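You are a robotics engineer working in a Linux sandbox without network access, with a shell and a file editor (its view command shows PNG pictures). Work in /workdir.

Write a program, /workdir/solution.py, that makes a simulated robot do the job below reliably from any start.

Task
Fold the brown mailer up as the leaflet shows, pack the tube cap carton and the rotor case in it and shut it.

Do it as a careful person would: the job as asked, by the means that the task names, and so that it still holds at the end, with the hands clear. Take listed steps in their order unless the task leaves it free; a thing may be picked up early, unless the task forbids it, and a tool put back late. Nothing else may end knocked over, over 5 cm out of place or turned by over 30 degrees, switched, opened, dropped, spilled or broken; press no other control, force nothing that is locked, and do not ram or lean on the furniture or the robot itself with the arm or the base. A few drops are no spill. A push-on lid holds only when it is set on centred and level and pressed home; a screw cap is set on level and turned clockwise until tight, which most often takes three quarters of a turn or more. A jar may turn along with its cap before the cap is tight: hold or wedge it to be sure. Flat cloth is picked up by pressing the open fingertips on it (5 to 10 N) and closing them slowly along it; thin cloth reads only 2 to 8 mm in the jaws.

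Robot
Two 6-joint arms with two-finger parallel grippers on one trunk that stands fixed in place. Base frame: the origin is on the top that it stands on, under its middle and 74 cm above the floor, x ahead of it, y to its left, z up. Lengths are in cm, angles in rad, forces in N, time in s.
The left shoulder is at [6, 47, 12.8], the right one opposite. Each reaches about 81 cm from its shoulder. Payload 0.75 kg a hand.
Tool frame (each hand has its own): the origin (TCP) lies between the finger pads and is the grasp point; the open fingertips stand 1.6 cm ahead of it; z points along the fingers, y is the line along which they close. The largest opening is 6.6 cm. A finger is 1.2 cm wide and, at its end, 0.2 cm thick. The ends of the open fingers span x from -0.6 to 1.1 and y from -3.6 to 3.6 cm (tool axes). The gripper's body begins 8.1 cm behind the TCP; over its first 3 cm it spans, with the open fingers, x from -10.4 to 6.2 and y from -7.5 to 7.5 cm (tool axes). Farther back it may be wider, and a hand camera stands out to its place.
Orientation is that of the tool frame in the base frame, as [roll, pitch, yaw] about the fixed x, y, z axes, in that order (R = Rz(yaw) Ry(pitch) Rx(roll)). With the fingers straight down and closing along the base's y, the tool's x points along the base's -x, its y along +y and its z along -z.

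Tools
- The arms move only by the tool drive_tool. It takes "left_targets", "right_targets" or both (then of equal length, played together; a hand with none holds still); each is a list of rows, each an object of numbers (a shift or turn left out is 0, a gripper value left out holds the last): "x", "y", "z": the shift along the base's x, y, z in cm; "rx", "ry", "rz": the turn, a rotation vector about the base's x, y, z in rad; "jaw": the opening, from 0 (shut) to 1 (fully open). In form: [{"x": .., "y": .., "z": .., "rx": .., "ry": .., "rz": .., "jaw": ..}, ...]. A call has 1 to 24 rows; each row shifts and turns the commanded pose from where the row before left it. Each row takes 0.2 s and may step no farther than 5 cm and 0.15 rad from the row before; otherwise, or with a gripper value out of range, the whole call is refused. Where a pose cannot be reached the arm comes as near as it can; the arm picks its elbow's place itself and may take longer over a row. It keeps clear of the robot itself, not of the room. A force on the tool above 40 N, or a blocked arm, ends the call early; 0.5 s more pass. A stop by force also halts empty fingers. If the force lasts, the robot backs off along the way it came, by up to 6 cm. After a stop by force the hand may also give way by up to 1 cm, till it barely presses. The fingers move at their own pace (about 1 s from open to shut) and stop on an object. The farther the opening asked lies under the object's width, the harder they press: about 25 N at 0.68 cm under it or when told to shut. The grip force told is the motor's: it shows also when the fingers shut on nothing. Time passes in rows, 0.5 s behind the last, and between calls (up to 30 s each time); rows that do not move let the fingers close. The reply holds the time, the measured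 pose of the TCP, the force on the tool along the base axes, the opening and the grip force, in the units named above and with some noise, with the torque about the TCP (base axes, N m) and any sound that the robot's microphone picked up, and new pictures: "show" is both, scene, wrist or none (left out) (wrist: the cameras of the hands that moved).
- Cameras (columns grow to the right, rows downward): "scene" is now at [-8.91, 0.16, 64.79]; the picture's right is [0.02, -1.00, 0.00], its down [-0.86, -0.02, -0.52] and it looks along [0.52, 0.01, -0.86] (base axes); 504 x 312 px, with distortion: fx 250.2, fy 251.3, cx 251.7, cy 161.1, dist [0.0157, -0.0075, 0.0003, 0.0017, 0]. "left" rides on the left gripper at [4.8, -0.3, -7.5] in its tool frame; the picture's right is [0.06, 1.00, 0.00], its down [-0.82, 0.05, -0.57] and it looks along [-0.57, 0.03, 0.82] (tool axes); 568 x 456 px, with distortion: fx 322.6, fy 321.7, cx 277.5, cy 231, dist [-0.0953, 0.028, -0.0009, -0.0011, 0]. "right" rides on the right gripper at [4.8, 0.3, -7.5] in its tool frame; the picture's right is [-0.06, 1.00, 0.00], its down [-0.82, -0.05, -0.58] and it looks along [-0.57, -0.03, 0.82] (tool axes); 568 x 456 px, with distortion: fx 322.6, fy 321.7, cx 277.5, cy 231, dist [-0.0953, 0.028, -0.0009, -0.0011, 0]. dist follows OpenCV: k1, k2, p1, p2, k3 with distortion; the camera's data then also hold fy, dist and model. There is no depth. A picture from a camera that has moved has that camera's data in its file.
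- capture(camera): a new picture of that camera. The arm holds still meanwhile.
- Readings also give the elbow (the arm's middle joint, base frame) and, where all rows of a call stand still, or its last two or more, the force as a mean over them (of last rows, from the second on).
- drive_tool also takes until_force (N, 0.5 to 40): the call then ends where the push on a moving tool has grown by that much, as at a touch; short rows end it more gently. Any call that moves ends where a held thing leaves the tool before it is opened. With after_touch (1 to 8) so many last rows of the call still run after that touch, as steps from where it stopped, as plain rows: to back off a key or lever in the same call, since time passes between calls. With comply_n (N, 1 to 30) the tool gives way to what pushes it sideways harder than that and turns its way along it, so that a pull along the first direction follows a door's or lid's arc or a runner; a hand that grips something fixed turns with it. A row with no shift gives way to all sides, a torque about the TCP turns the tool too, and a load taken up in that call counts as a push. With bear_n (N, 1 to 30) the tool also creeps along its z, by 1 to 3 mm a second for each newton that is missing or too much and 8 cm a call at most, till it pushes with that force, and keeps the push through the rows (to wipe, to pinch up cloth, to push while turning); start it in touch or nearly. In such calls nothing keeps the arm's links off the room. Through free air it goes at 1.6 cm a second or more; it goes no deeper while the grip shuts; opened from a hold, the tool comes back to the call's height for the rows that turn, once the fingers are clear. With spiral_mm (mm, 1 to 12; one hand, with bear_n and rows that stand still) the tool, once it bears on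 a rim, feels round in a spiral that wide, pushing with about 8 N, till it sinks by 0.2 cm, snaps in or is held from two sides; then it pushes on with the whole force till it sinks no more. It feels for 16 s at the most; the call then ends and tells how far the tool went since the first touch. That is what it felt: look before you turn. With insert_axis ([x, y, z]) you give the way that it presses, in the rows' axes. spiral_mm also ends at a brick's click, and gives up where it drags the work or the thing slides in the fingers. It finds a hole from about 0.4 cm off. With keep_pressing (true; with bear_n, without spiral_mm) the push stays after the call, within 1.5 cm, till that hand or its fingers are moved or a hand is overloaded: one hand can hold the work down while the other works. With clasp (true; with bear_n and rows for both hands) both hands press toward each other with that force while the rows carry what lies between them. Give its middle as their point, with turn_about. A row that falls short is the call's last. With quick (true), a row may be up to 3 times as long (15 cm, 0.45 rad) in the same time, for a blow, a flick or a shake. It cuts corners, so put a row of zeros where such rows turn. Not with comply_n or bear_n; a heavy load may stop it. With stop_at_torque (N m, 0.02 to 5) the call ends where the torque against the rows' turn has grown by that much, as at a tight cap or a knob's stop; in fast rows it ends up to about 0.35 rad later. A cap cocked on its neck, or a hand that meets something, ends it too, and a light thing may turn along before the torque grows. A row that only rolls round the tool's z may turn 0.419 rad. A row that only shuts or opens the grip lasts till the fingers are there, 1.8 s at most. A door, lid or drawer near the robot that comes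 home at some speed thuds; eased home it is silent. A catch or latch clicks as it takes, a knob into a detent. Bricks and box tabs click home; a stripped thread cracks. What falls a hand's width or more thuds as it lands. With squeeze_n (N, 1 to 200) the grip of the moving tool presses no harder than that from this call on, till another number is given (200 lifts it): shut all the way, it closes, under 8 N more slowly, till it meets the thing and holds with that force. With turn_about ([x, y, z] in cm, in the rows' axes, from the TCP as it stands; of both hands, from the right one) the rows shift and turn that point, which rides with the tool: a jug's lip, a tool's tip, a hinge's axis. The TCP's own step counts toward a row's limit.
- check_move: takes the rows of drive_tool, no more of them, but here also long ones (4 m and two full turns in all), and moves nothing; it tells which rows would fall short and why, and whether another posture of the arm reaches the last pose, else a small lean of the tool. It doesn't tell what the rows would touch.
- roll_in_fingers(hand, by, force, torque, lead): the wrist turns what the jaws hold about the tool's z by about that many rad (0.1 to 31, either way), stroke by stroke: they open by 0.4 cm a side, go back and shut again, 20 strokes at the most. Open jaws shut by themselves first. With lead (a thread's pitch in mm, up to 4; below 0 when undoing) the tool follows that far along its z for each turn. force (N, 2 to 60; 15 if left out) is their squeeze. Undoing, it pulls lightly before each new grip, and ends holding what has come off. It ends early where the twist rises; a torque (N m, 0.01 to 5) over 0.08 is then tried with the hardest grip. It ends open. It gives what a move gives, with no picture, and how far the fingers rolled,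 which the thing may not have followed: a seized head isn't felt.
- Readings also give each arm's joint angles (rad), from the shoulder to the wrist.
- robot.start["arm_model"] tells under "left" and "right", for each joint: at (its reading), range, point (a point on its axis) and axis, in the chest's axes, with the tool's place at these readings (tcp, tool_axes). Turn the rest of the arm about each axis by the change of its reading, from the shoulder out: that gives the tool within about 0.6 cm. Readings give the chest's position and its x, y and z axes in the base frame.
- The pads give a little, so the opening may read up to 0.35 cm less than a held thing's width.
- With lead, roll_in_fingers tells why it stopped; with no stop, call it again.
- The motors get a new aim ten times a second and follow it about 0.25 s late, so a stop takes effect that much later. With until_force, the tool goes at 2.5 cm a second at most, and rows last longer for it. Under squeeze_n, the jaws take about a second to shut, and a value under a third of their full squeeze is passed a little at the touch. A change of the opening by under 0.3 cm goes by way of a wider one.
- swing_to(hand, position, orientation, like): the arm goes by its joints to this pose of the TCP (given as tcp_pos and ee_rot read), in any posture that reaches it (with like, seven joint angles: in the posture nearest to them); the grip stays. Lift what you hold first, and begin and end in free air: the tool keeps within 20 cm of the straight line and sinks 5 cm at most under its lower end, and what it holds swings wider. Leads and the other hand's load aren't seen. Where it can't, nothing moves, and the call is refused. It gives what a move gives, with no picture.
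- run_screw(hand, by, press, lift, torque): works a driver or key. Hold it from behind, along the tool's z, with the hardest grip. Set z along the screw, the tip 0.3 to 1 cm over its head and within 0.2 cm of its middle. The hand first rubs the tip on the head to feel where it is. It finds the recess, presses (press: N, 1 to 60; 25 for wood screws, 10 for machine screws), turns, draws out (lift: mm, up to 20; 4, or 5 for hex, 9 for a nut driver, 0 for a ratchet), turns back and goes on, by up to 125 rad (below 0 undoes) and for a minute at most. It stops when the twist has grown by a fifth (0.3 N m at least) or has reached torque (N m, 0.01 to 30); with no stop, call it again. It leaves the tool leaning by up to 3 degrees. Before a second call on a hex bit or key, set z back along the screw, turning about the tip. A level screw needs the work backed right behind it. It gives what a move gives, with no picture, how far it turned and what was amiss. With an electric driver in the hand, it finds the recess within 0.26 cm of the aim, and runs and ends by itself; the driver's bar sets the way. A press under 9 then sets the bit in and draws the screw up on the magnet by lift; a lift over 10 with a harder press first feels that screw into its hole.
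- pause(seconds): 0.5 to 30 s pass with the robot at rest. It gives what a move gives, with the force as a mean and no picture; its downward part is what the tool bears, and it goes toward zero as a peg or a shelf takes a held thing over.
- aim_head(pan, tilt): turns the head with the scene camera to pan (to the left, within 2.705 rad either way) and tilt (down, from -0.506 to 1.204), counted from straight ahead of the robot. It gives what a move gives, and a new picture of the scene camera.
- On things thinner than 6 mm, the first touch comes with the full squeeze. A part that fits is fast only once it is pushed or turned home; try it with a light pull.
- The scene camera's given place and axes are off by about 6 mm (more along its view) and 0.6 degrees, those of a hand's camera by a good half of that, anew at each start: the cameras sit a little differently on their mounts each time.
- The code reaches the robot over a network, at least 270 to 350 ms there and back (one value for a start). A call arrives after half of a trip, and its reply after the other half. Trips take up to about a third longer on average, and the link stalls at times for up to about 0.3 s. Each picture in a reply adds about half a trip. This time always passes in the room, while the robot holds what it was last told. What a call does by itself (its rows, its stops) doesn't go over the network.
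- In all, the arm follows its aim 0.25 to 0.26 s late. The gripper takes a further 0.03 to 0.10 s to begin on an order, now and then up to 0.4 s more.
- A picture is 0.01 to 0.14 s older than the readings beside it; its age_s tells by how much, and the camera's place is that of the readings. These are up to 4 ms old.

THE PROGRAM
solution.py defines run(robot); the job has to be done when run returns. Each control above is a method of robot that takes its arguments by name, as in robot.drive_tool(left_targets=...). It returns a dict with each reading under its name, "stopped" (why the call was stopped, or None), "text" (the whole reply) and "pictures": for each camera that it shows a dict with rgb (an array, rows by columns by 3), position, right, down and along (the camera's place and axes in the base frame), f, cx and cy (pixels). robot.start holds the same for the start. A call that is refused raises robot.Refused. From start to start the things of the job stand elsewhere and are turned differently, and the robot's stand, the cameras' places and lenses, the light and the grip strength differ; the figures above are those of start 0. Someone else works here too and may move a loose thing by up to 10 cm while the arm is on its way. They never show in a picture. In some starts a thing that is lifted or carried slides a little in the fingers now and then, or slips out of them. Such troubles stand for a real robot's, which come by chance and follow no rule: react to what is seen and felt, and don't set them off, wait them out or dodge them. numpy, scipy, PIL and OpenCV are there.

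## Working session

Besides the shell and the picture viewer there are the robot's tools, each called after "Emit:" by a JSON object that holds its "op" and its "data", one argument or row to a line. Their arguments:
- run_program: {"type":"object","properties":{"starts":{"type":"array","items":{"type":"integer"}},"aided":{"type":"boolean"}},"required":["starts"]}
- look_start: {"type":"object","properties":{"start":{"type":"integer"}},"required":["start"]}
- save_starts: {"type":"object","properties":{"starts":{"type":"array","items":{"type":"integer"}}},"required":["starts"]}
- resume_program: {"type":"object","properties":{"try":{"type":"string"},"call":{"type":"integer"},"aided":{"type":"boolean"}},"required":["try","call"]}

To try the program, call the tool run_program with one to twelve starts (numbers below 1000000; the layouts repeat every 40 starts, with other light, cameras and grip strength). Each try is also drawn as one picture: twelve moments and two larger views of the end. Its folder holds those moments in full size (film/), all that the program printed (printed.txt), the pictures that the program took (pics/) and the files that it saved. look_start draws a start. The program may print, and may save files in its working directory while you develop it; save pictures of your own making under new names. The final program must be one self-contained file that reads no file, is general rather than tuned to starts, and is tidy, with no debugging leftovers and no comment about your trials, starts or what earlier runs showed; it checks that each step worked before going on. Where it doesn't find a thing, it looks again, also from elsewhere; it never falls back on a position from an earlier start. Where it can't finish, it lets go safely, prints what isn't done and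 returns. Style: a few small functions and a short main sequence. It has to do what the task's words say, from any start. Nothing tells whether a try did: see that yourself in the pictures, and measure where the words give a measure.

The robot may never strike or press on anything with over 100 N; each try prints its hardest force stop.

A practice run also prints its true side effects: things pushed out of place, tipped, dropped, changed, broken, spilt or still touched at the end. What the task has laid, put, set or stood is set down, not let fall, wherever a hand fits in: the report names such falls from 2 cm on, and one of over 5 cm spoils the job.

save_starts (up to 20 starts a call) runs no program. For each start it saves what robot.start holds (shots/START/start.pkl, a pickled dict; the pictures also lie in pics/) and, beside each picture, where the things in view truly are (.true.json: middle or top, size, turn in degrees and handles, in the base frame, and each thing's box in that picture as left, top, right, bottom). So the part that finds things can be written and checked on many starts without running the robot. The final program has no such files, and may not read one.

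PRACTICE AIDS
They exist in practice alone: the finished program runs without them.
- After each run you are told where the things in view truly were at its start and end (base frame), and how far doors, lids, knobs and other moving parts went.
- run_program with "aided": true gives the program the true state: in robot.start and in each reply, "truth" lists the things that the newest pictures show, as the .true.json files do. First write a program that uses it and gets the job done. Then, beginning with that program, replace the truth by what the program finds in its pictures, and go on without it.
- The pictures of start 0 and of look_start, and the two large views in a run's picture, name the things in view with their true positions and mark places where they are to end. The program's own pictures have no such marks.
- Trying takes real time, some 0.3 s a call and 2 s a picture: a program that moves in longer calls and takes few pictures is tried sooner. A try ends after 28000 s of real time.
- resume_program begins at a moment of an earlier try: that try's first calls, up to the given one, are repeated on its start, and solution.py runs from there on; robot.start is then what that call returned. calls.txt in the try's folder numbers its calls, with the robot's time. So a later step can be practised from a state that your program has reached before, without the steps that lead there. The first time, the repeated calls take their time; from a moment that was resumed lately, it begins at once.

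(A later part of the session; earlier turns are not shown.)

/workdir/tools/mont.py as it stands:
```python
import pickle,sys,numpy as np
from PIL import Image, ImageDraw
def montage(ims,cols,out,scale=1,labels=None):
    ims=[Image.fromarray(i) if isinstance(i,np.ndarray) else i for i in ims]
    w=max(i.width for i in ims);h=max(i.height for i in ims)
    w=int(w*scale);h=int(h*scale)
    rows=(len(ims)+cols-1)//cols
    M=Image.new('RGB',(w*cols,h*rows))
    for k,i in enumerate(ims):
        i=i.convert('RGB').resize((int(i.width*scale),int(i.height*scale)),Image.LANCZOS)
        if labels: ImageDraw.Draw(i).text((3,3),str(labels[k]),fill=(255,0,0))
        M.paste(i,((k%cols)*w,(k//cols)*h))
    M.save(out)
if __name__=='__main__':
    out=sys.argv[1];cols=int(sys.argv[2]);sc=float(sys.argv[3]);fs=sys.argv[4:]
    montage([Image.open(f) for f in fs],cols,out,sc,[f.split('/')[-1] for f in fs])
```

View /workdir/v/a.png

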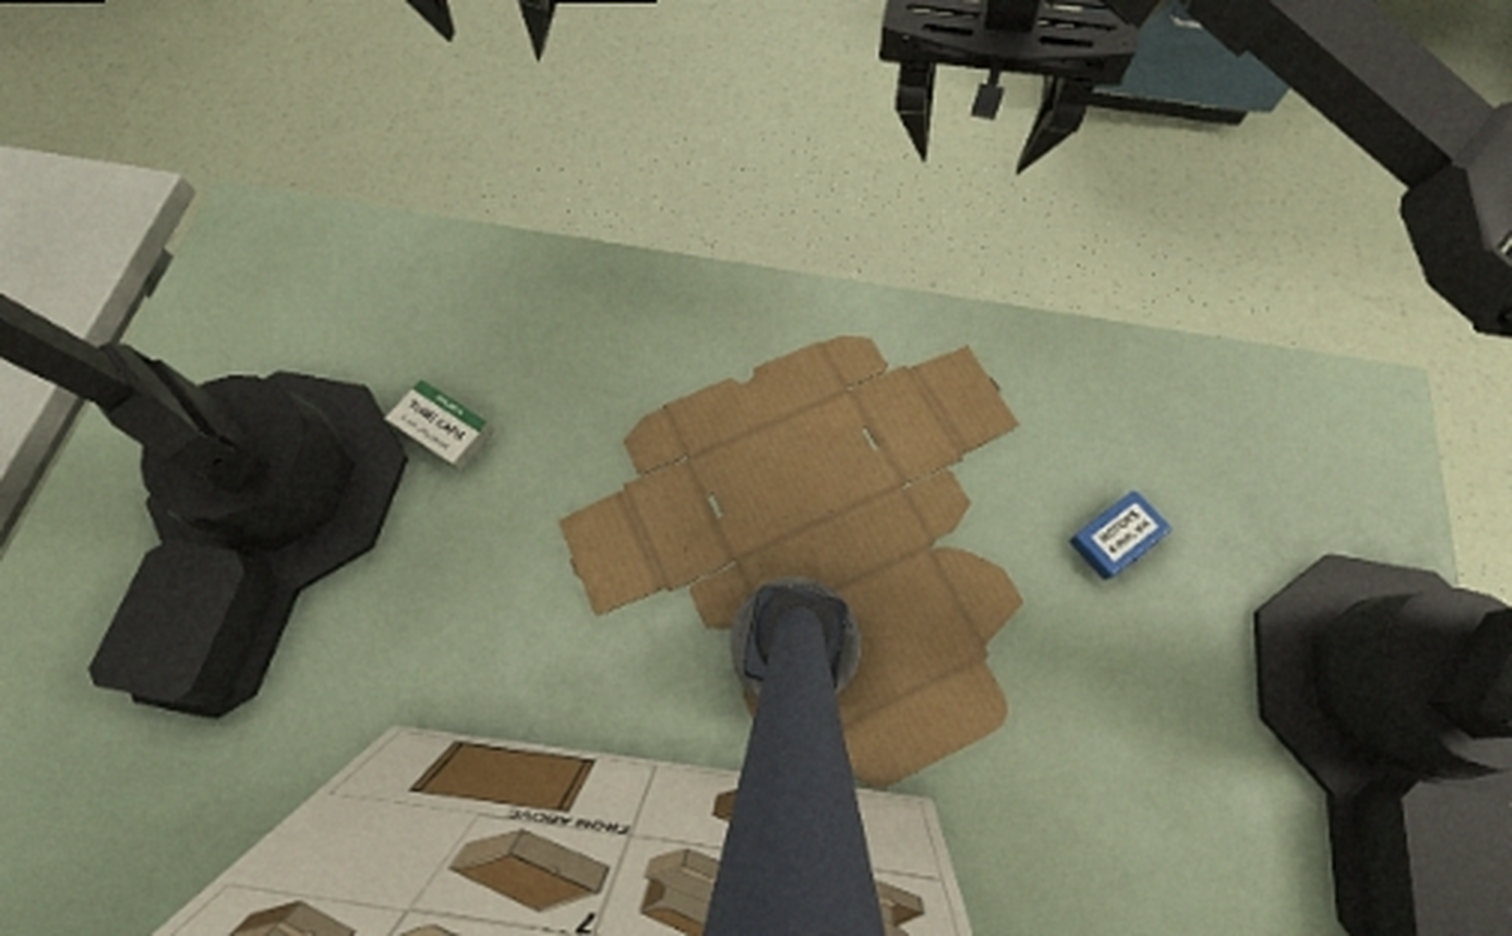

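```bash
cd /workdir; python3 -c "
import sys;sys.path.insert(0,'tools')
from mont import *
r=[15,23,30,17]
montage([pickle.load(open(f'shots/{i}/start.pkl','rb'))['pictures']['scene']['rgb'] for i in r],2,f'v/a.png',1.8,list(r))
"; python3 - <<'E'
import json,numpy as np
P={}
for i in range(40):
    T={}
    for c in ('scene','left','right'):
        for t in json.load(open(f'/workdir/shots/{i}/pics/000_{c}.true.json'))['things']: T[t['name']]=t
    m=T['brown mailer'];c=np.array(m['centre']);
    a=np.radians(m['yaw']-90)
    u=np.array([np.cos(a),np.sin(a),0]); v=np.array([-u[1],u[0],0])
    R=np.array([u,v,[0,0,1]])
    if 'mailer leaflet' in T: print(T['mailer leaflet'])
    for n,t in T.items():
        if n.startswith('brown'):
            for k in ('centre','pivot','top','handles','axis'):
                if k in t:
                    p=np.array(t[k]).reshape(-1,3)[0]
                    P.setdefault((n,k),[]).append(R@(p-(c*[1,1,0] if k!='axis' else 0)))
            if 'shut_open' in t: P.setdefault((n,'so'),[]).append(t['shut_open']+[t['now']])
for k in sorted(P): print(k,np.round(np.mean(P[k],0),2),np.round(np.std(P[k],0),2),len(P[k]))
E
```

```text
{'name': 'mailer leaflet', 'centre': [51.1, 1.3, 13.3], 'size': [42.0, 19.3, 26.5], 'yaw': -92.0, 'tilt': 0, 'foot_top_z': [0.0, 26.5], 'box': [257, 163, 575, 473]}
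{'name': 'mailer leaflet', 'centre': [50.9, -8.8, 13.3], 'size': [42.0, 19.3, 26.5], 'yaw': -92.0, 'tilt': 0, 'foot_top_z': [0.0, 26.5], 'box': [295, 144, 575, 473]}
{'name': 'mailer leaflet', 'centre': [47.9, 9.6, 13.3], 'size': [42.0, 19.3, 26.5], 'yaw': -81.0, 'tilt': 0, 'foot_top_z': [0.0, 26.5], 'box': [261, 112, 574, 473]}
('brown mailer', 'centre') [0.  0.  0.2] [0. 0. 0.] 40
('brown mailer back wall', 'axis') [-0.  1.  0.] [0. 0. 0.] 39
('brown mailer back wall', 'centre') [-8.11 -0.    0.2 ] [0.04 0.06 0.  ] 39
('brown mailer back wall', 'pivot') [-5.15  0.    0.2 ] [0.04 0.04 0.  ] 39
('brown mailer back wall', 'so') [90.  0.  0.] [0. 0. 0.] 39
('brown mailer front wall', 'axis') [ 0. -1.  0.] [0. 0. 0.] 38
('brown mailer front wall', 'centre') [8.07 0.02 0.2 ] [0.04 0.05 0.  ] 38
('brown mailer front wall', 'pivot') [5.16 0.02 0.2 ] [0.04 0.05 0.  ] 38
('brown mailer front wall', 'so') [90.  0.  0.] [0. 0. 0.] 38
('brown mailer inside', 'top') [-0.4  0.   0.3] [0.03 0.04 0.  ] 40
('brown mailer left back ear', 'axis') [-1. -0.  0.] [0. 0. 0.] 35
('brown mailer left back ear', 'centre') [ -7.94 -10.24   0.2 ] [0.05 0.05 0.  ] 35
('brown mailer left back ear', 'handles') [ -7.57 -11.94   0.2 ] [0.06 0.05 0.  ] 35
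('brown mailer left back ear', 'pivot') [-8.16 -7.99  0.2 ] [0.05 0.06 0.  ] 35
('brown mailer left back ear', 'so') [90.  0.  0.] [0. 0. 0.] 35
('brown mailer left front ear', 'axis') [-1. -0.  0.] [0. 0. 0.] 37
('brown mailer left front ear', 'centre') [  7.97 -10.23   0.2 ] [0.05 0.05 0.  ] 37
('brown mailer left front ear', 'handles') [  7.6  -11.92   0.2 ] [0.06 0.05 0.  ] 37
('brown mailer left front ear', 'pivot') [ 8.19 -7.98  0.2 ] [0.05 0.06 0.  ] 37
('brown mailer left front ear', 'so') [90.  0.  0.] [0. 0. 0.] 37
('brown mailer left inner wall', 'axis') [-1. -0.  0.] [0. 0. 0.] 38
('brown mailer left inner wall', 'centre') [  0.02 -17.77   0.2 ] [0.08 0.04 0.  ] 38
('brown mailer left inner wall', 'handles') [  0.03 -19.92   0.2 ] [0.09 0.04 0.  ] 38
('brown mailer left inner wall', 'pivot') [  0.02 -14.91   0.2 ] [0.07 0.04 0.  ] 38
('brown mailer left inner wall', 'so') [90.  0.  0.] [0. 0. 0.] 38
('brown mailer left lid wing', 'axis') [-1. -0.  0.] [0.   0.01 0.  ] 16
('brown mailer left lid wing', 'centre') [-16.03  -9.36   0.2 ] [0.06 0.1  0.  ] 16
('brown mailer left lid wing', 'handles') [-17.06 -11.41   0.2 ] [0.06 0.09 0.  ] 16
('brown mailer left lid wing', 'pivot') [-15.86  -7.21   0.2 ] [0.05 0.08 0.  ] 16
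('brown mailer left lid wing', 'so') [90.  0.  0.] [0. 0. 0.] 16
('brown mailer left outer wall', 'axis') [-1. -0.  0.] [0. 0. 0.] 39
('brown mailer left outer wall', 'centre') [ 1.000e-02 -1.129e+01  2.000e-01] [0.05 0.04 0.  ] 39
('brown mailer left outer wall', 'pivot') [ 0.02 -8.32  0.2 ] [0.05 0.04 0.  ] 39
('brown mailer left outer wall', 'so') [90.  0.  0.] [0. 0. 0.] 39
('brown mailer left wall top', 'axis') [-1. -0.  0.] [0. 0. 0.] 38
('brown mailer left wall top', 'centre') [  0.02 -14.59   0.2 ] [0.07 0.04 0.  ] 38
('brown mailer left wall top', 'pivot') [  0.02 -14.22   0.2 ] [0.06 0.04 0.  ] 38
('brown mailer left wall top', 'so') [90.  0.  0.] [0. 0. 0.] 38
('brown mailer lid', 'axis') [0. 1. 0.] [0. 0. 0.] 8
('brown mailer lid', 'centre') [-16.04   0.05   0.2 ] [0.02 0.06 0.  ] 8
('brown mailer lid', 'pivot') [-11.02   0.04   0.2 ] [0.03 0.05 0.  ] 8
('brown mailer lid', 'so') [90.  0.  0.] [0. 0. 0.] 8
('brown mailer right back ear', 'axis') [1. 0. 0.] [0. 0. 0.] 28
('brown mailer right back ear', 'centre') [-7.97 10.24  0.2 ] [0.07 0.06 0.  ] 28
('brown mailer right back ear', 'handles') [-7.6  11.94  0.2 ] [0.07 0.05 0.  ] 28
('brown mailer right back ear', 'pivot') [-8.19  7.99  0.2 ] [0.06 0.05 0.  ] 28
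('brown mailer right back ear', 'so') [90.  0.  0.] [0. 0. 0.] 28
('brown mailer right front ear', 'axis') [1. 0. 0.] [0. 0. 0.] 37
('brown mailer right front ear', 'centre') [ 7.94 10.27  0.2 ] [0.07 0.05 0.  ] 37
('brown mailer right front ear', 'handles') [ 7.57 11.96  0.2 ] [0.07 0.05 0.  ] 37
('brown mailer right front ear', 'pivot') [8.16 8.01 0.2 ] [0.05 0.05 0.  ] 37
('brown mailer right front ear', 'so') [90.  0.  0.] [0. 0. 0.] 37
('brown mailer right inner wall', 'axis') [1. 0. 0.] [0. 0. 0.] 32
('brown mailer right inner wall', 'centre') [-0.02 17.79  0.2 ] [0.09 0.04 0.  ] 32
('brown mailer right inner wall', 'handles') [-0.03 19.93  0.2 ] [0.1  0.04 0.  ] 32
('brown mailer right inner wall', 'pivot') [-0.04 14.93  0.2 ] [0.07 0.04 0.  ] 32
('brown mailer right inner wall', 'so') [90.  0.  0.] [0. 0. 0.] 32
('brown mailer right lid wing', 'axis') [1. 0. 0.] [0. 0. 0.] 9
('brown mailer right lid wing', 'centre') [-16.07   9.36   0.2 ] [0.06 0.06 0.  ] 9
('brown mailer right lid wing', 'handles') [-17.08  11.39   0.2 ] [0.07 0.07 0.  ] 9
('brown mailer right lid wing', 'pivot') [-15.87   7.19   0.2 ] [0.06 0.08 0.  ] 9
('brown mailer right lid wing', 'so') [90.  0.  0.] [0. 0. 0.] 9
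('brown mailer right outer wall', 'axis') [1. 0. 0.] [0. 0. 0.] 39
('brown mailer right outer wall', 'centre') [-0.02 11.31  0.2 ] [0.07 0.04 0.  ] 39
('brown mailer right outer wall', 'pivot') [-0.01  8.35  0.2 ] [0.07 0.04 0.  ] 39
('brown mailer right outer wall', 'so') [90.  0.  0.] [0. 0. 0.] 39
('brown mailer right wall top', 'axis') [1. 0. 0.] [0. 0. 0.] 37
('brown mailer right wall top', 'centre') [-0.02 14.59  0.2 ] [0.07 0.04 0.  ] 37
('brown mailer right wall top', 'pivot') [-1.000e-02  1.424e+01  2.000e-01] [0.09 0.04 0.  ] 37
('brown mailer right wall top', 'so') [90.  0.  0.] [0. 0. 0.] 37
('brown mailer tuck flap', 'axis') [-0.  1.  0.] [0. 0. 0.] 3
('brown mailer tuck flap', 'centre') [-2.358e+01  1.000e-02  2.000e-01] [0.02 0.05 0.  ] 3
('brown mailer tuck flap', 'handles') [-2.539e+01  2.000e-02  2.000e-01] [0.02 0.04 0.  ] 3
('brown mailer tuck flap', 'pivot') [-20.98  -0.     0.2 ] [0.03 0.04 0.  ] 3
('brown mailer tuck flap', 'so') [90.  0.  0.] [0. 0. 0.] 3
```

View /workdir/v/a.png

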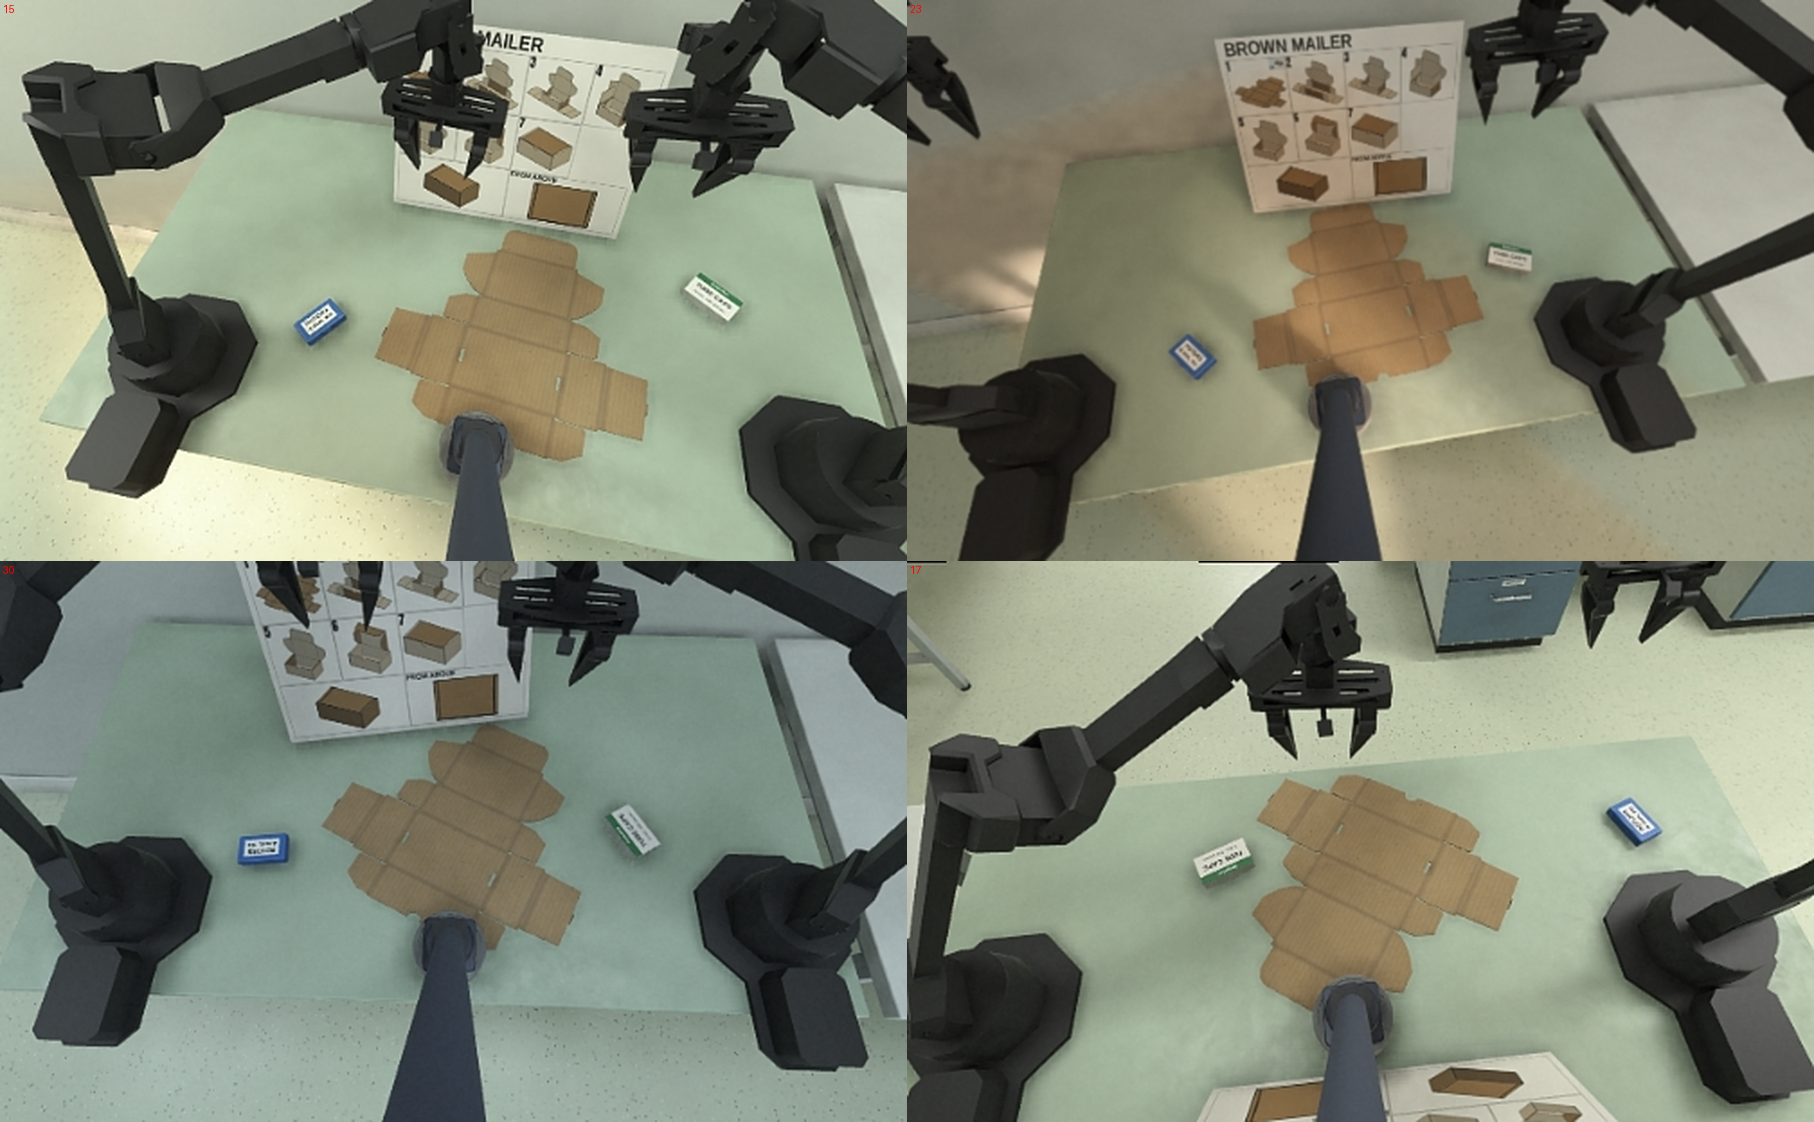

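```bash
cd /workdir; which gcc g++ cc clang; python3 -c "
import numpy,scipy,cv2,PIL;print(numpy.__version__,scipy.__version__,cv2.__version__,PIL.__version__)
try:
  import matplotlib;print('mpl')
except Exception as e: print(e)"
cat > tools/base0.py <<'E'
import numpy as np, pickle, time
from scipy.spatial.transform import Rotation as Rot
np.set_printoptions(precision=2,suppress=True,linewidth=200)
def unit(v):
    v=np.array(v,float); return v/np.linalg.norm(v)
def frame(z,y=None,x=None):
    z=unit(z)
    if y is not None:
        x=unit(np.cross(y,z))
    else:
        x=np.array(x,float); x=unit(x-z*(x@z))
    return np.column_stack([x,np.cross(z,x),z])
class Bot:
    def __init__(s,robot):
        s.r=robot; s.last=robot.start; s.cmd={}; s.n=0
        for h in ('left','right'): s.cmd[h]=s.pose(h)
    def pose(s,h):
        return np.array(s.last[h+'_tcp_pos'],float),Rot.from_euler('xyz',s.last[h+'_ee_rot']).as_matrix()
    def go(s,step=3.0,jaw=None,tail=0,**kw):
        goals={h:kw.pop(h) for h in ('left','right') if h in kw}
        n=1
        D={}
        for h,(p,R) in goals.items():
            p0,R0=s.cmd[h]
            if R is None: R=R0
            dp=np.array(p)-p0; dr=Rot.from_matrix(R@R0.T).as_rotvec(); D[h]=(dp,dr)
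            n=max(n,int(np.ceil(np.linalg.norm(dp)/step)),int(np.ceil(np.linalg.norm(dr)/0.14)))
            s.cmd[h]=(np.array(p,float),R)
        rows={h:[dict(zip(('x','y','z','rx','ry','rz'),map(float,np.r_[dp,dr]/n))) for _ in range(n)]+[{'x':0} for _ in range(tail)] for h,(dp,dr) in D.items()}
        if jaw is not None:
            for h in rows: rows[h][0]['jaw']=jaw
        for i in range(0,n+tail,24):
            s.last=s.r.drive_tool(**{h+'_targets':rows[h][i:i+24] for h in rows},**kw)
            if s.last['stopped']: print('STOP',s.last['stopped']); break
        for h in goals:
            p,R=s.pose(h)
            print(h,'cmd',s.cmd[h][0],'err',p-s.cmd[h][0],np.degrees(Rot.from_matrix(R@s.cmd[h][1].T).as_rotvec()),'F',s.last[h+'_contact_force'],'t',s.last['t'])
        return s.last
    def snap(s,cam):
        r=s.r.capture(camera=cam); s.n+=1
        pickle.dump(r,open(f'snap{s.n:02d}_{cam}.pkl','wb'))
        return r
E
cat tools/base0.py - > solution.py <<'E'
def run(robot):
    b=Bot(robot)
    print([a for a in dir(robot) if not a.startswith('_')])
    down=frame([0,0,-1],y=[0,1,0])
    def look(cam_pos,target,up):
        # tool pose such that the camera at cam_pos looks at target
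        a=unit(np.array(target,float)-cam_pos); d=-np.array(up,float); d=unit(d-a*(d@a))
        C=np.column_stack([np.cross(d,a),d,a])
        Ct=np.array([[0,1,0],[-.82,0,-.57],[-.57,0,.82]]).T
        R=Rot.from_matrix(C@Ct.T).as_matrix()
        return np.array(cam_pos)-R@[4.8,0,-7.5],R
    b.go(left=([25,30,28],down))
    b.go(right=look([24,-8,36],[50,-9,8],[-1,0,-1]))
    r=b.snap('right'); print(r['text'])
    b.go(right=look([30,-16,33],[50,-16,13],[-1,0,-1]))
    r=b.snap('right')
    b.go(right=look([30,-2,33],[50,-2,13],[-1,0,-1]))
    r=b.snap('right')
    b.go(right=look([16,-8,40],[24,-8,0],[-1,0,0]))
    r=b.snap('right')
    b.go(right=look([12,-12,22],[14,-12,0],[-1,0,0]))
    r=b.snap('right')
    b.go(right=([25,-30,22],down))
    b.go(right=([15,-25,12],frame([-0.3,1,-1],x=[0,-1,0])))
    r=b.snap('right')
    b.go(left=([25,10,15],down))
    b.go(right=([25,-12,12],frame([0,1,-0.7],x=[0,-1,0])))
    r=b.snap('right'); b.snap('scene')
    print(r.keys())
E
```

```text
2.3.5 1.16.1 4.12.0 12.3.0
No module named 'matplotlib'which: no gcc in (/usr/local/sbin:/usr/local/bin:/usr/sbin:/usr/bin:/sbin:/bin)
which: no g++ in (/usr/local/sbin:/usr/local/bin:/usr/sbin:/usr/bin:/sbin:/bin)
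which: no cc in (/usr/local/sbin:/usr/local/bin:/usr/sbin:/usr/bin:/sbin:/bin)
which: no clang in (/usr/local/sbin:/usr/local/bin:/usr/sbin:/usr/bin:/sbin:/bin)
```

Emit:
{"op": "run_program", "data": {
  "starts": [23],
  "aided": true
}}

```text
start 23: the program ran to its end; ended at 27 s after 18 calls; force stops 0; side effects: none; picture: runs/004_start23/film.png
truly, at the start (base frame, cm): brown mailer middle [14.8, -7.1, 0.2], turned -86.0 degrees; tube cap carton middle [22.7, -36.1, 0.9], turned -113.0 degrees; brown mailer inside top [15.2, -7.1, 0.3], turned -86.0 degrees; rotor case middle [12.6, 24.0, 0.9], turned -139.0 degrees; brown mailer right lid wing middle [31.4, -15.3, 0.2], turned to 0.0 degrees (shut 90.0, open 0.0); brown mailer right back ear middle [23.4, -16.7, 0.2], turned to 0.0 degrees (shut 90.0, open 0.0); brown mailer right inner wall middle [16.0, -24.8, 0.2], turned to -0.0 degrees (shut 90.0, open 0.0); brown mailer right wall top middle [15.8, -21.6, 0.2], turned to -0.0 degrees (shut 90.0, open 0.0); brown mailer right outer wall middle [15.6, -18.4, 0.2], turned to -0.0 degrees (shut 90.0, open 0.0); mailer leaflet middle [50.9, -8.8, 13.3], turned -92.0 degrees; brown mailer lid middle [30.8, -5.9, 0.2], turned to -0.0 degrees (shut 90.0, open 0.0); brown mailer back wall middle [22.8, -6.5, 0.2], turned to -0.0 degrees (shut 90.0, open 0.0); brown mailer tuck flap middle [38.3, -5.4, 0.2], turned to -0.0 degrees (shut 90.0, open 0.0); brown mailer right front ear middle [7.6, -17.9, 0.2], turned to -0.0 degrees (shut 90.0, open 0.0); brown mailer front wall middle [6.7, -7.7, 0.2], turned to 0.0 degrees (shut 90.0, open 0.0); brown mailer left lid wing middle [30.1, 3.4, 0.2], turned to 0.0 degrees (shut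 90.0, open 0.0)
truly, at the end (base frame, cm): brown mailer middle [14.8, -7.1, 0.2], turned -86.0 degrees; tube cap carton middle [22.7, -36.1, 0.9], turned -113.0 degrees; brown mailer inside top [15.2, -7.1, 0.3], turned -86.0 degrees; rotor case middle [12.6, 24.0, 0.9], turned -139.0 degrees; brown mailer right back ear middle [23.4, -16.7, 0.2], turned to 0.0 degrees (shut 90.0, open 0.0); brown mailer back wall middle [22.8, -6.5, 0.2], turned to -0.0 degrees (shut 90.0, open 0.0); brown mailer right lid wing middle [31.4, -15.3, 0.2], turned to 0.0 degrees (shut 90.0, open 0.0); brown mailer right outer wall middle [15.6, -18.4, 0.2], turned to -0.0 degrees (shut 90.0, open 0.0); brown mailer lid middle [30.8, -5.9, 0.2], turned to -0.0 degrees (shut 90.0, open 0.0); brown mailer right wall top middle [15.8, -21.6, 0.2], turned to -0.0 degrees (shut 90.0, open 0.0); brown mailer left back ear middle [22.0, 3.7, 0.2], turned to 0.0 degrees (shut 90.0, open 0.0); brown mailer left lid wing middle [30.1, 3.4, 0.2], turned to 0.0 degrees (shut 90.0, open 0.0); brown mailer right inner wall middle [16.0, -24.8, 0.2], turned to -0.0 degrees (shut 90.0, open 0.0); brown mailer left inner wall middle [13.5, 10.6, 0.2], turned to -0.0 degrees (shut 90.0, open 0.0); brown mailer left wall top middle [13.7, 7.5, 0.2], turned to -0.0 degrees (shut 90.0, open 0.0); brown mailer left outer wall middle [13.9, 4.2, 0.2], turned to -0.0 degrees (shut 90.0, open 0.0)
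truly, parts that move: brown mailer right lid wing turns from 90 (shut) to 0 (open) degrees: 0 at the start, 0 to 0 on the way, 0 at the end; brown mailer right back ear turns from 90 (shut) to 0 (open) degrees: 0 at the start, 0 to 0 on the way, 0 at the end; brown mailer right inner wall turns from 90 (shut) to 0 (open) degrees: -0 at the start, -0 to -0 on the way, -0 at the end; brown mailer right wall top turns from 90 (shut) to 0 (open) degrees: -0 at the start, -0 to -0 on the way, -0 at the end; brown mailer right outer wall turns from 90 (shut) to 0 (open) degrees: -0 at the start, -0 to -0 on the way, -0 at the end; brown mailer lid turns from 90 (shut) to 0 (open) degrees: -0 at the start, -0 to -0 on the way, -0 at the end; brown mailer back wall turns from 90 (shut) to 0 (open) degrees: -0 at the start, -0 to -0 on the way, -0 at the end; brown mailer tuck flap turns from 90 (shut) to 0 (open) degrees: -0 at the start, -0 to -0 on the way, -0 at the end
['Refused', 'start']
left cmd [25. 30. 28.] err [0.13 0.13 0.04] [ 0.38 -0.   -0.21] F [2.5, -2.7, 2.8] t 2.3
right cmd [29.8  -8.23 29.25] err [ 0.09 -0.14 -0.3 ] [-0.33  0.07  0.37] F [-3.5, -6.7, -4.6] t 4.5
taken
right cmd [ 36.05 -16.    26.47] err [ 0.03 -0.16 -0.77] [-0.99  0.51 -0.27] F [4.5, 6.1, 3.5] t 6.7
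right cmd [36.05 -2.   26.47] err [-0.06 -1.61 -0.52] [-0.32  0.11  0.15] F [-1.6, -3.0, 0.4] t 9.3
right cmd [17.41 -8.   31.21] err [ 0.36 -1.33 -0.79] [-1.04 -0.68 -0.39] F [3.5, 6.8, 4.7] t 12.1
right cmd [ 12.47 -12.    13.11] err [ 0.08 -1.69 -0.19] [-0.53 -0.62 -0.31] F [2.0, 3.2, 1.5] t 14.8
right cmd [ 25. -30.  22.] err [ 0.09 -1.7  -0.13] [-0.09  0.29  0.09] F [2.1, 2.2, 1.0] t 17.7
right cmd [ 15. -25.  12.] err [-0.06 -1.86  0.39] [0.54 0.07 0.38] F [0.1, 1.3, 2.5] t 21.0
left cmd [25. 10. 15.] err [-0.08  0.59 -0.08] [ 1.12 -0.12 -0.09] F [-2.1, 4.3, -1.5] t 23.9
right cmd [ 25. -12.  12.] err [-0.36 -2.12 -0.23] [-0.22  1.14  0.52] F [-2.2, -2.5, 0.2] t 25.9
dict_keys(['stopped', 'text', 'taken', 'truth', 'pictures'])
```

```bash
cd /workdir; ls runs/004_start23 runs/004_start23/*/; cat runs/004_start23/calls.txt | cut -c1-250; cd runs/004_start23/pics; python3 /workdir/tools/mont.py /workdir/v/a.png 2 1.6 $(ls *right.png | sed -n '1,4p')
```

```text
runs/004_start23:
calls.txt
film
film.png
pics
printed.txt
snap01_right.pkl
snap02_right.pkl
snap03_right.pkl
snap04_right.pkl
snap05_right.pkl
snap06_right.pkl
snap07_right.pkl
snap08_scene.pkl
solution.py

runs/004_start23/film/:
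00_0s.png
01_7s.png
02_7s.png
03_12s.png
04_12s.png
05_18s.png
06_18s.png
07_24s.png
08_24s.png
09_27s.png
10_27s.png
11_27s.png

runs/004_start23/pics/:
000_left.json
000_left.png
000_right.json
000_right.png
000_scene.json
000_scene.png
003_right.json
003_right.png
006_right.json
006_right.png
008_right.json
008_right.png
011_right.json
011_right.png
013_right.json
013_right.png
017_right.json
017_right.png
021_right.json
021_right.png
022_scene.json
022_scene.png
1 2.3 s drive_tool
2 4.5 s drive_tool
3 4.9 s capture
4 6.7 s drive_tool
5 7.0 s capture
6 9.3 s drive_tool
7 9.7 s capture
8 12.1 s drive_tool
9 12.4 s capture
10 14.8 s drive_tool
11 15.1 s capture
12 17.7 s drive_tool
13 21.0 s drive_tool
14 21.3 s capture
15 23.9 s drive_tool
16 25.9 s drive_tool
17 26.2 s capture
18 26.7 s capture
```

View /workdir/v/a.png

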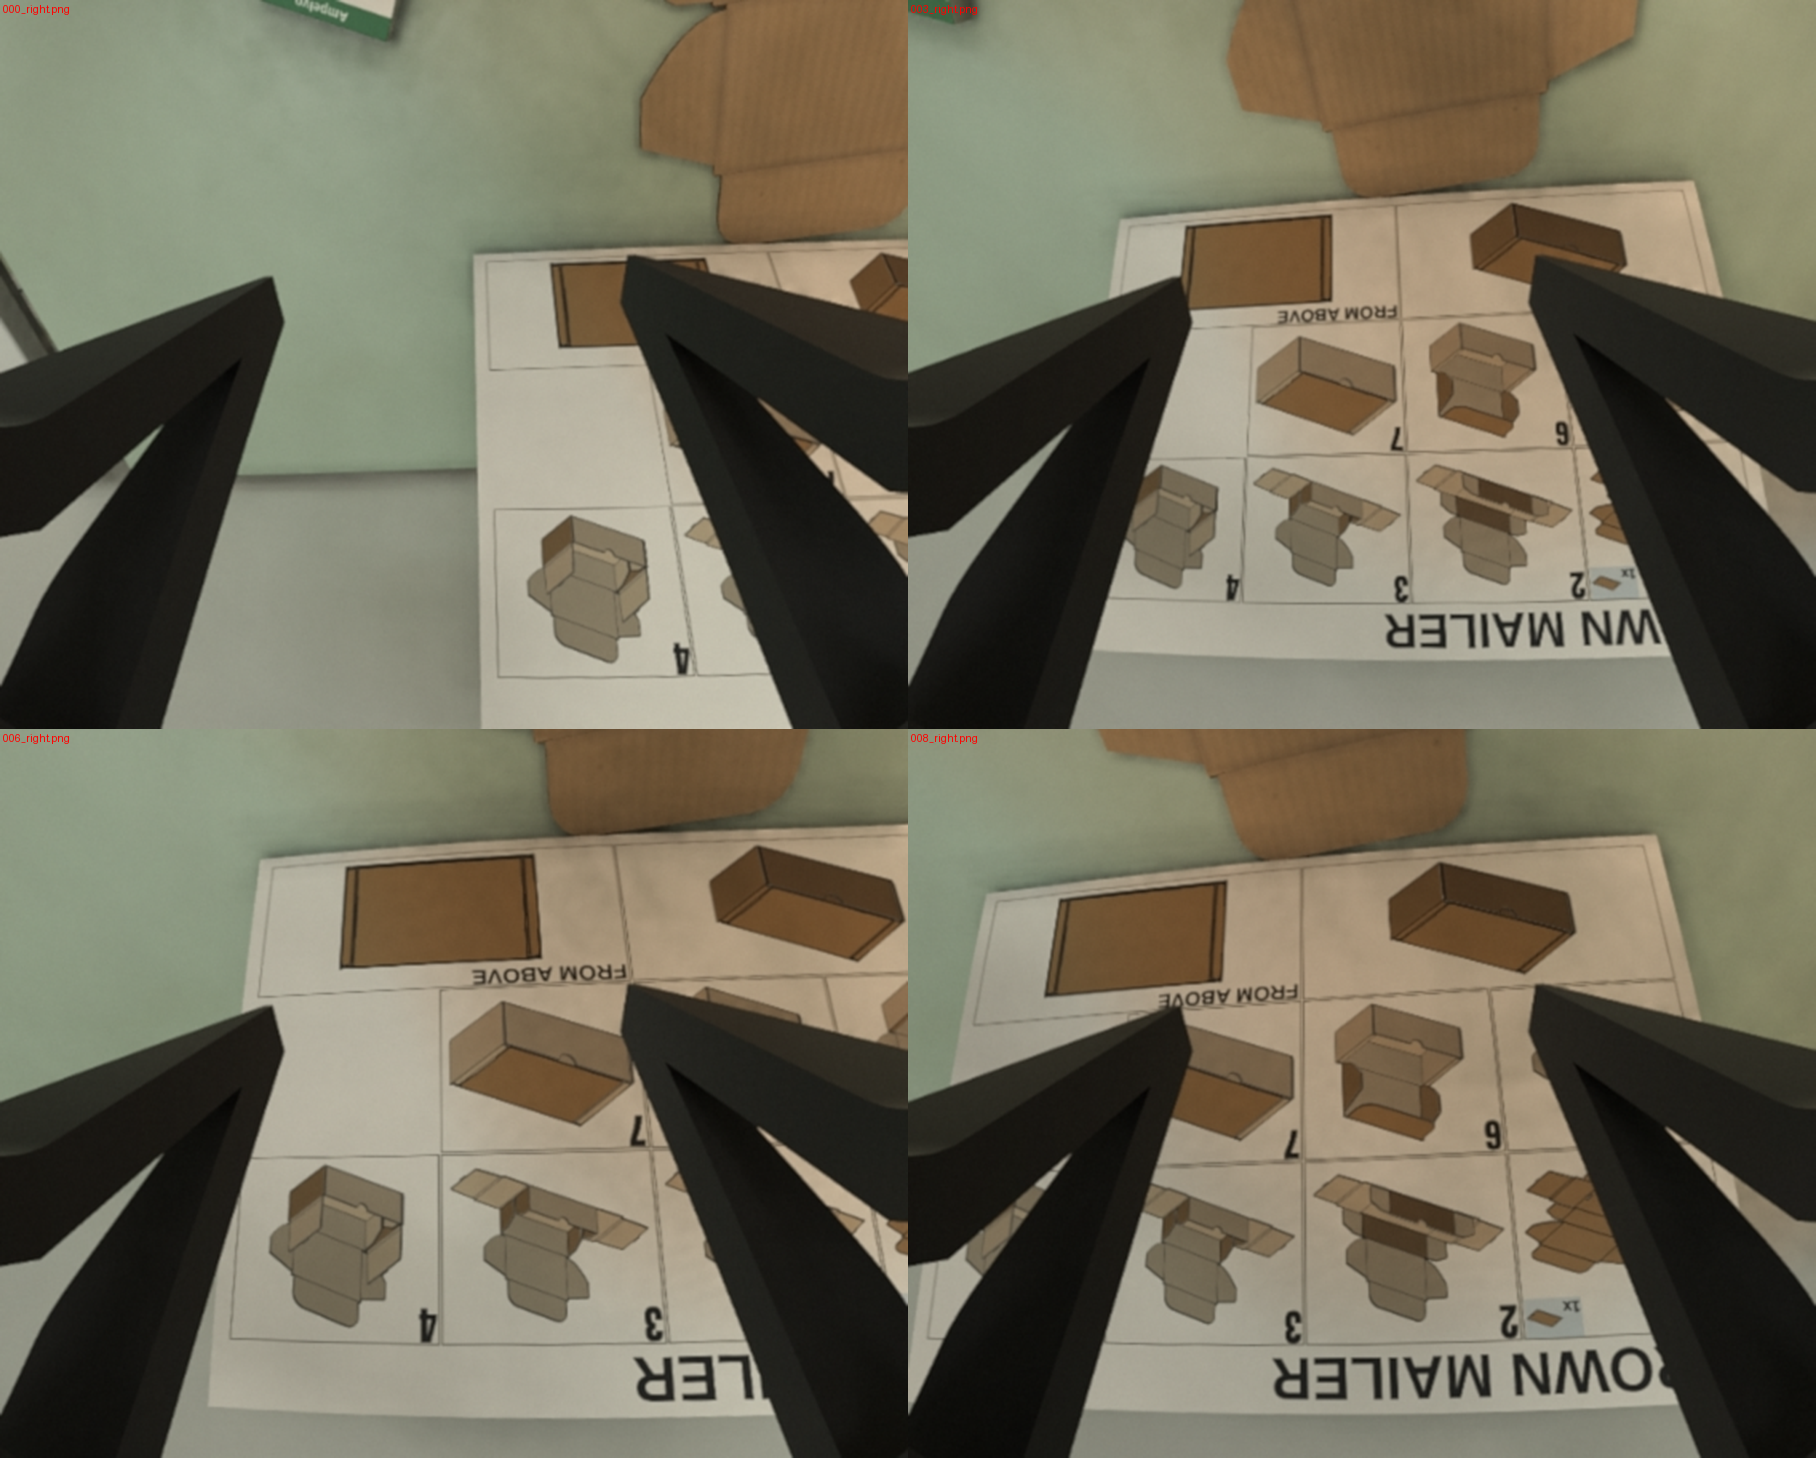

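```bash
cd /workdir/runs/004_start23/pics; python3 -c "
from PIL import Image
Image.open('008_right.png').rotate(180).crop((0,40,568,400)).resize((1420,900),Image.LANCZOS).save('/workdir/v/a.png')"; python3 /workdir/tools/mont.py /workdir/v/b.png 2 1.3 011_right.png 013_right.png 017_right.png 021_right.png
```

```text
(no output)
```

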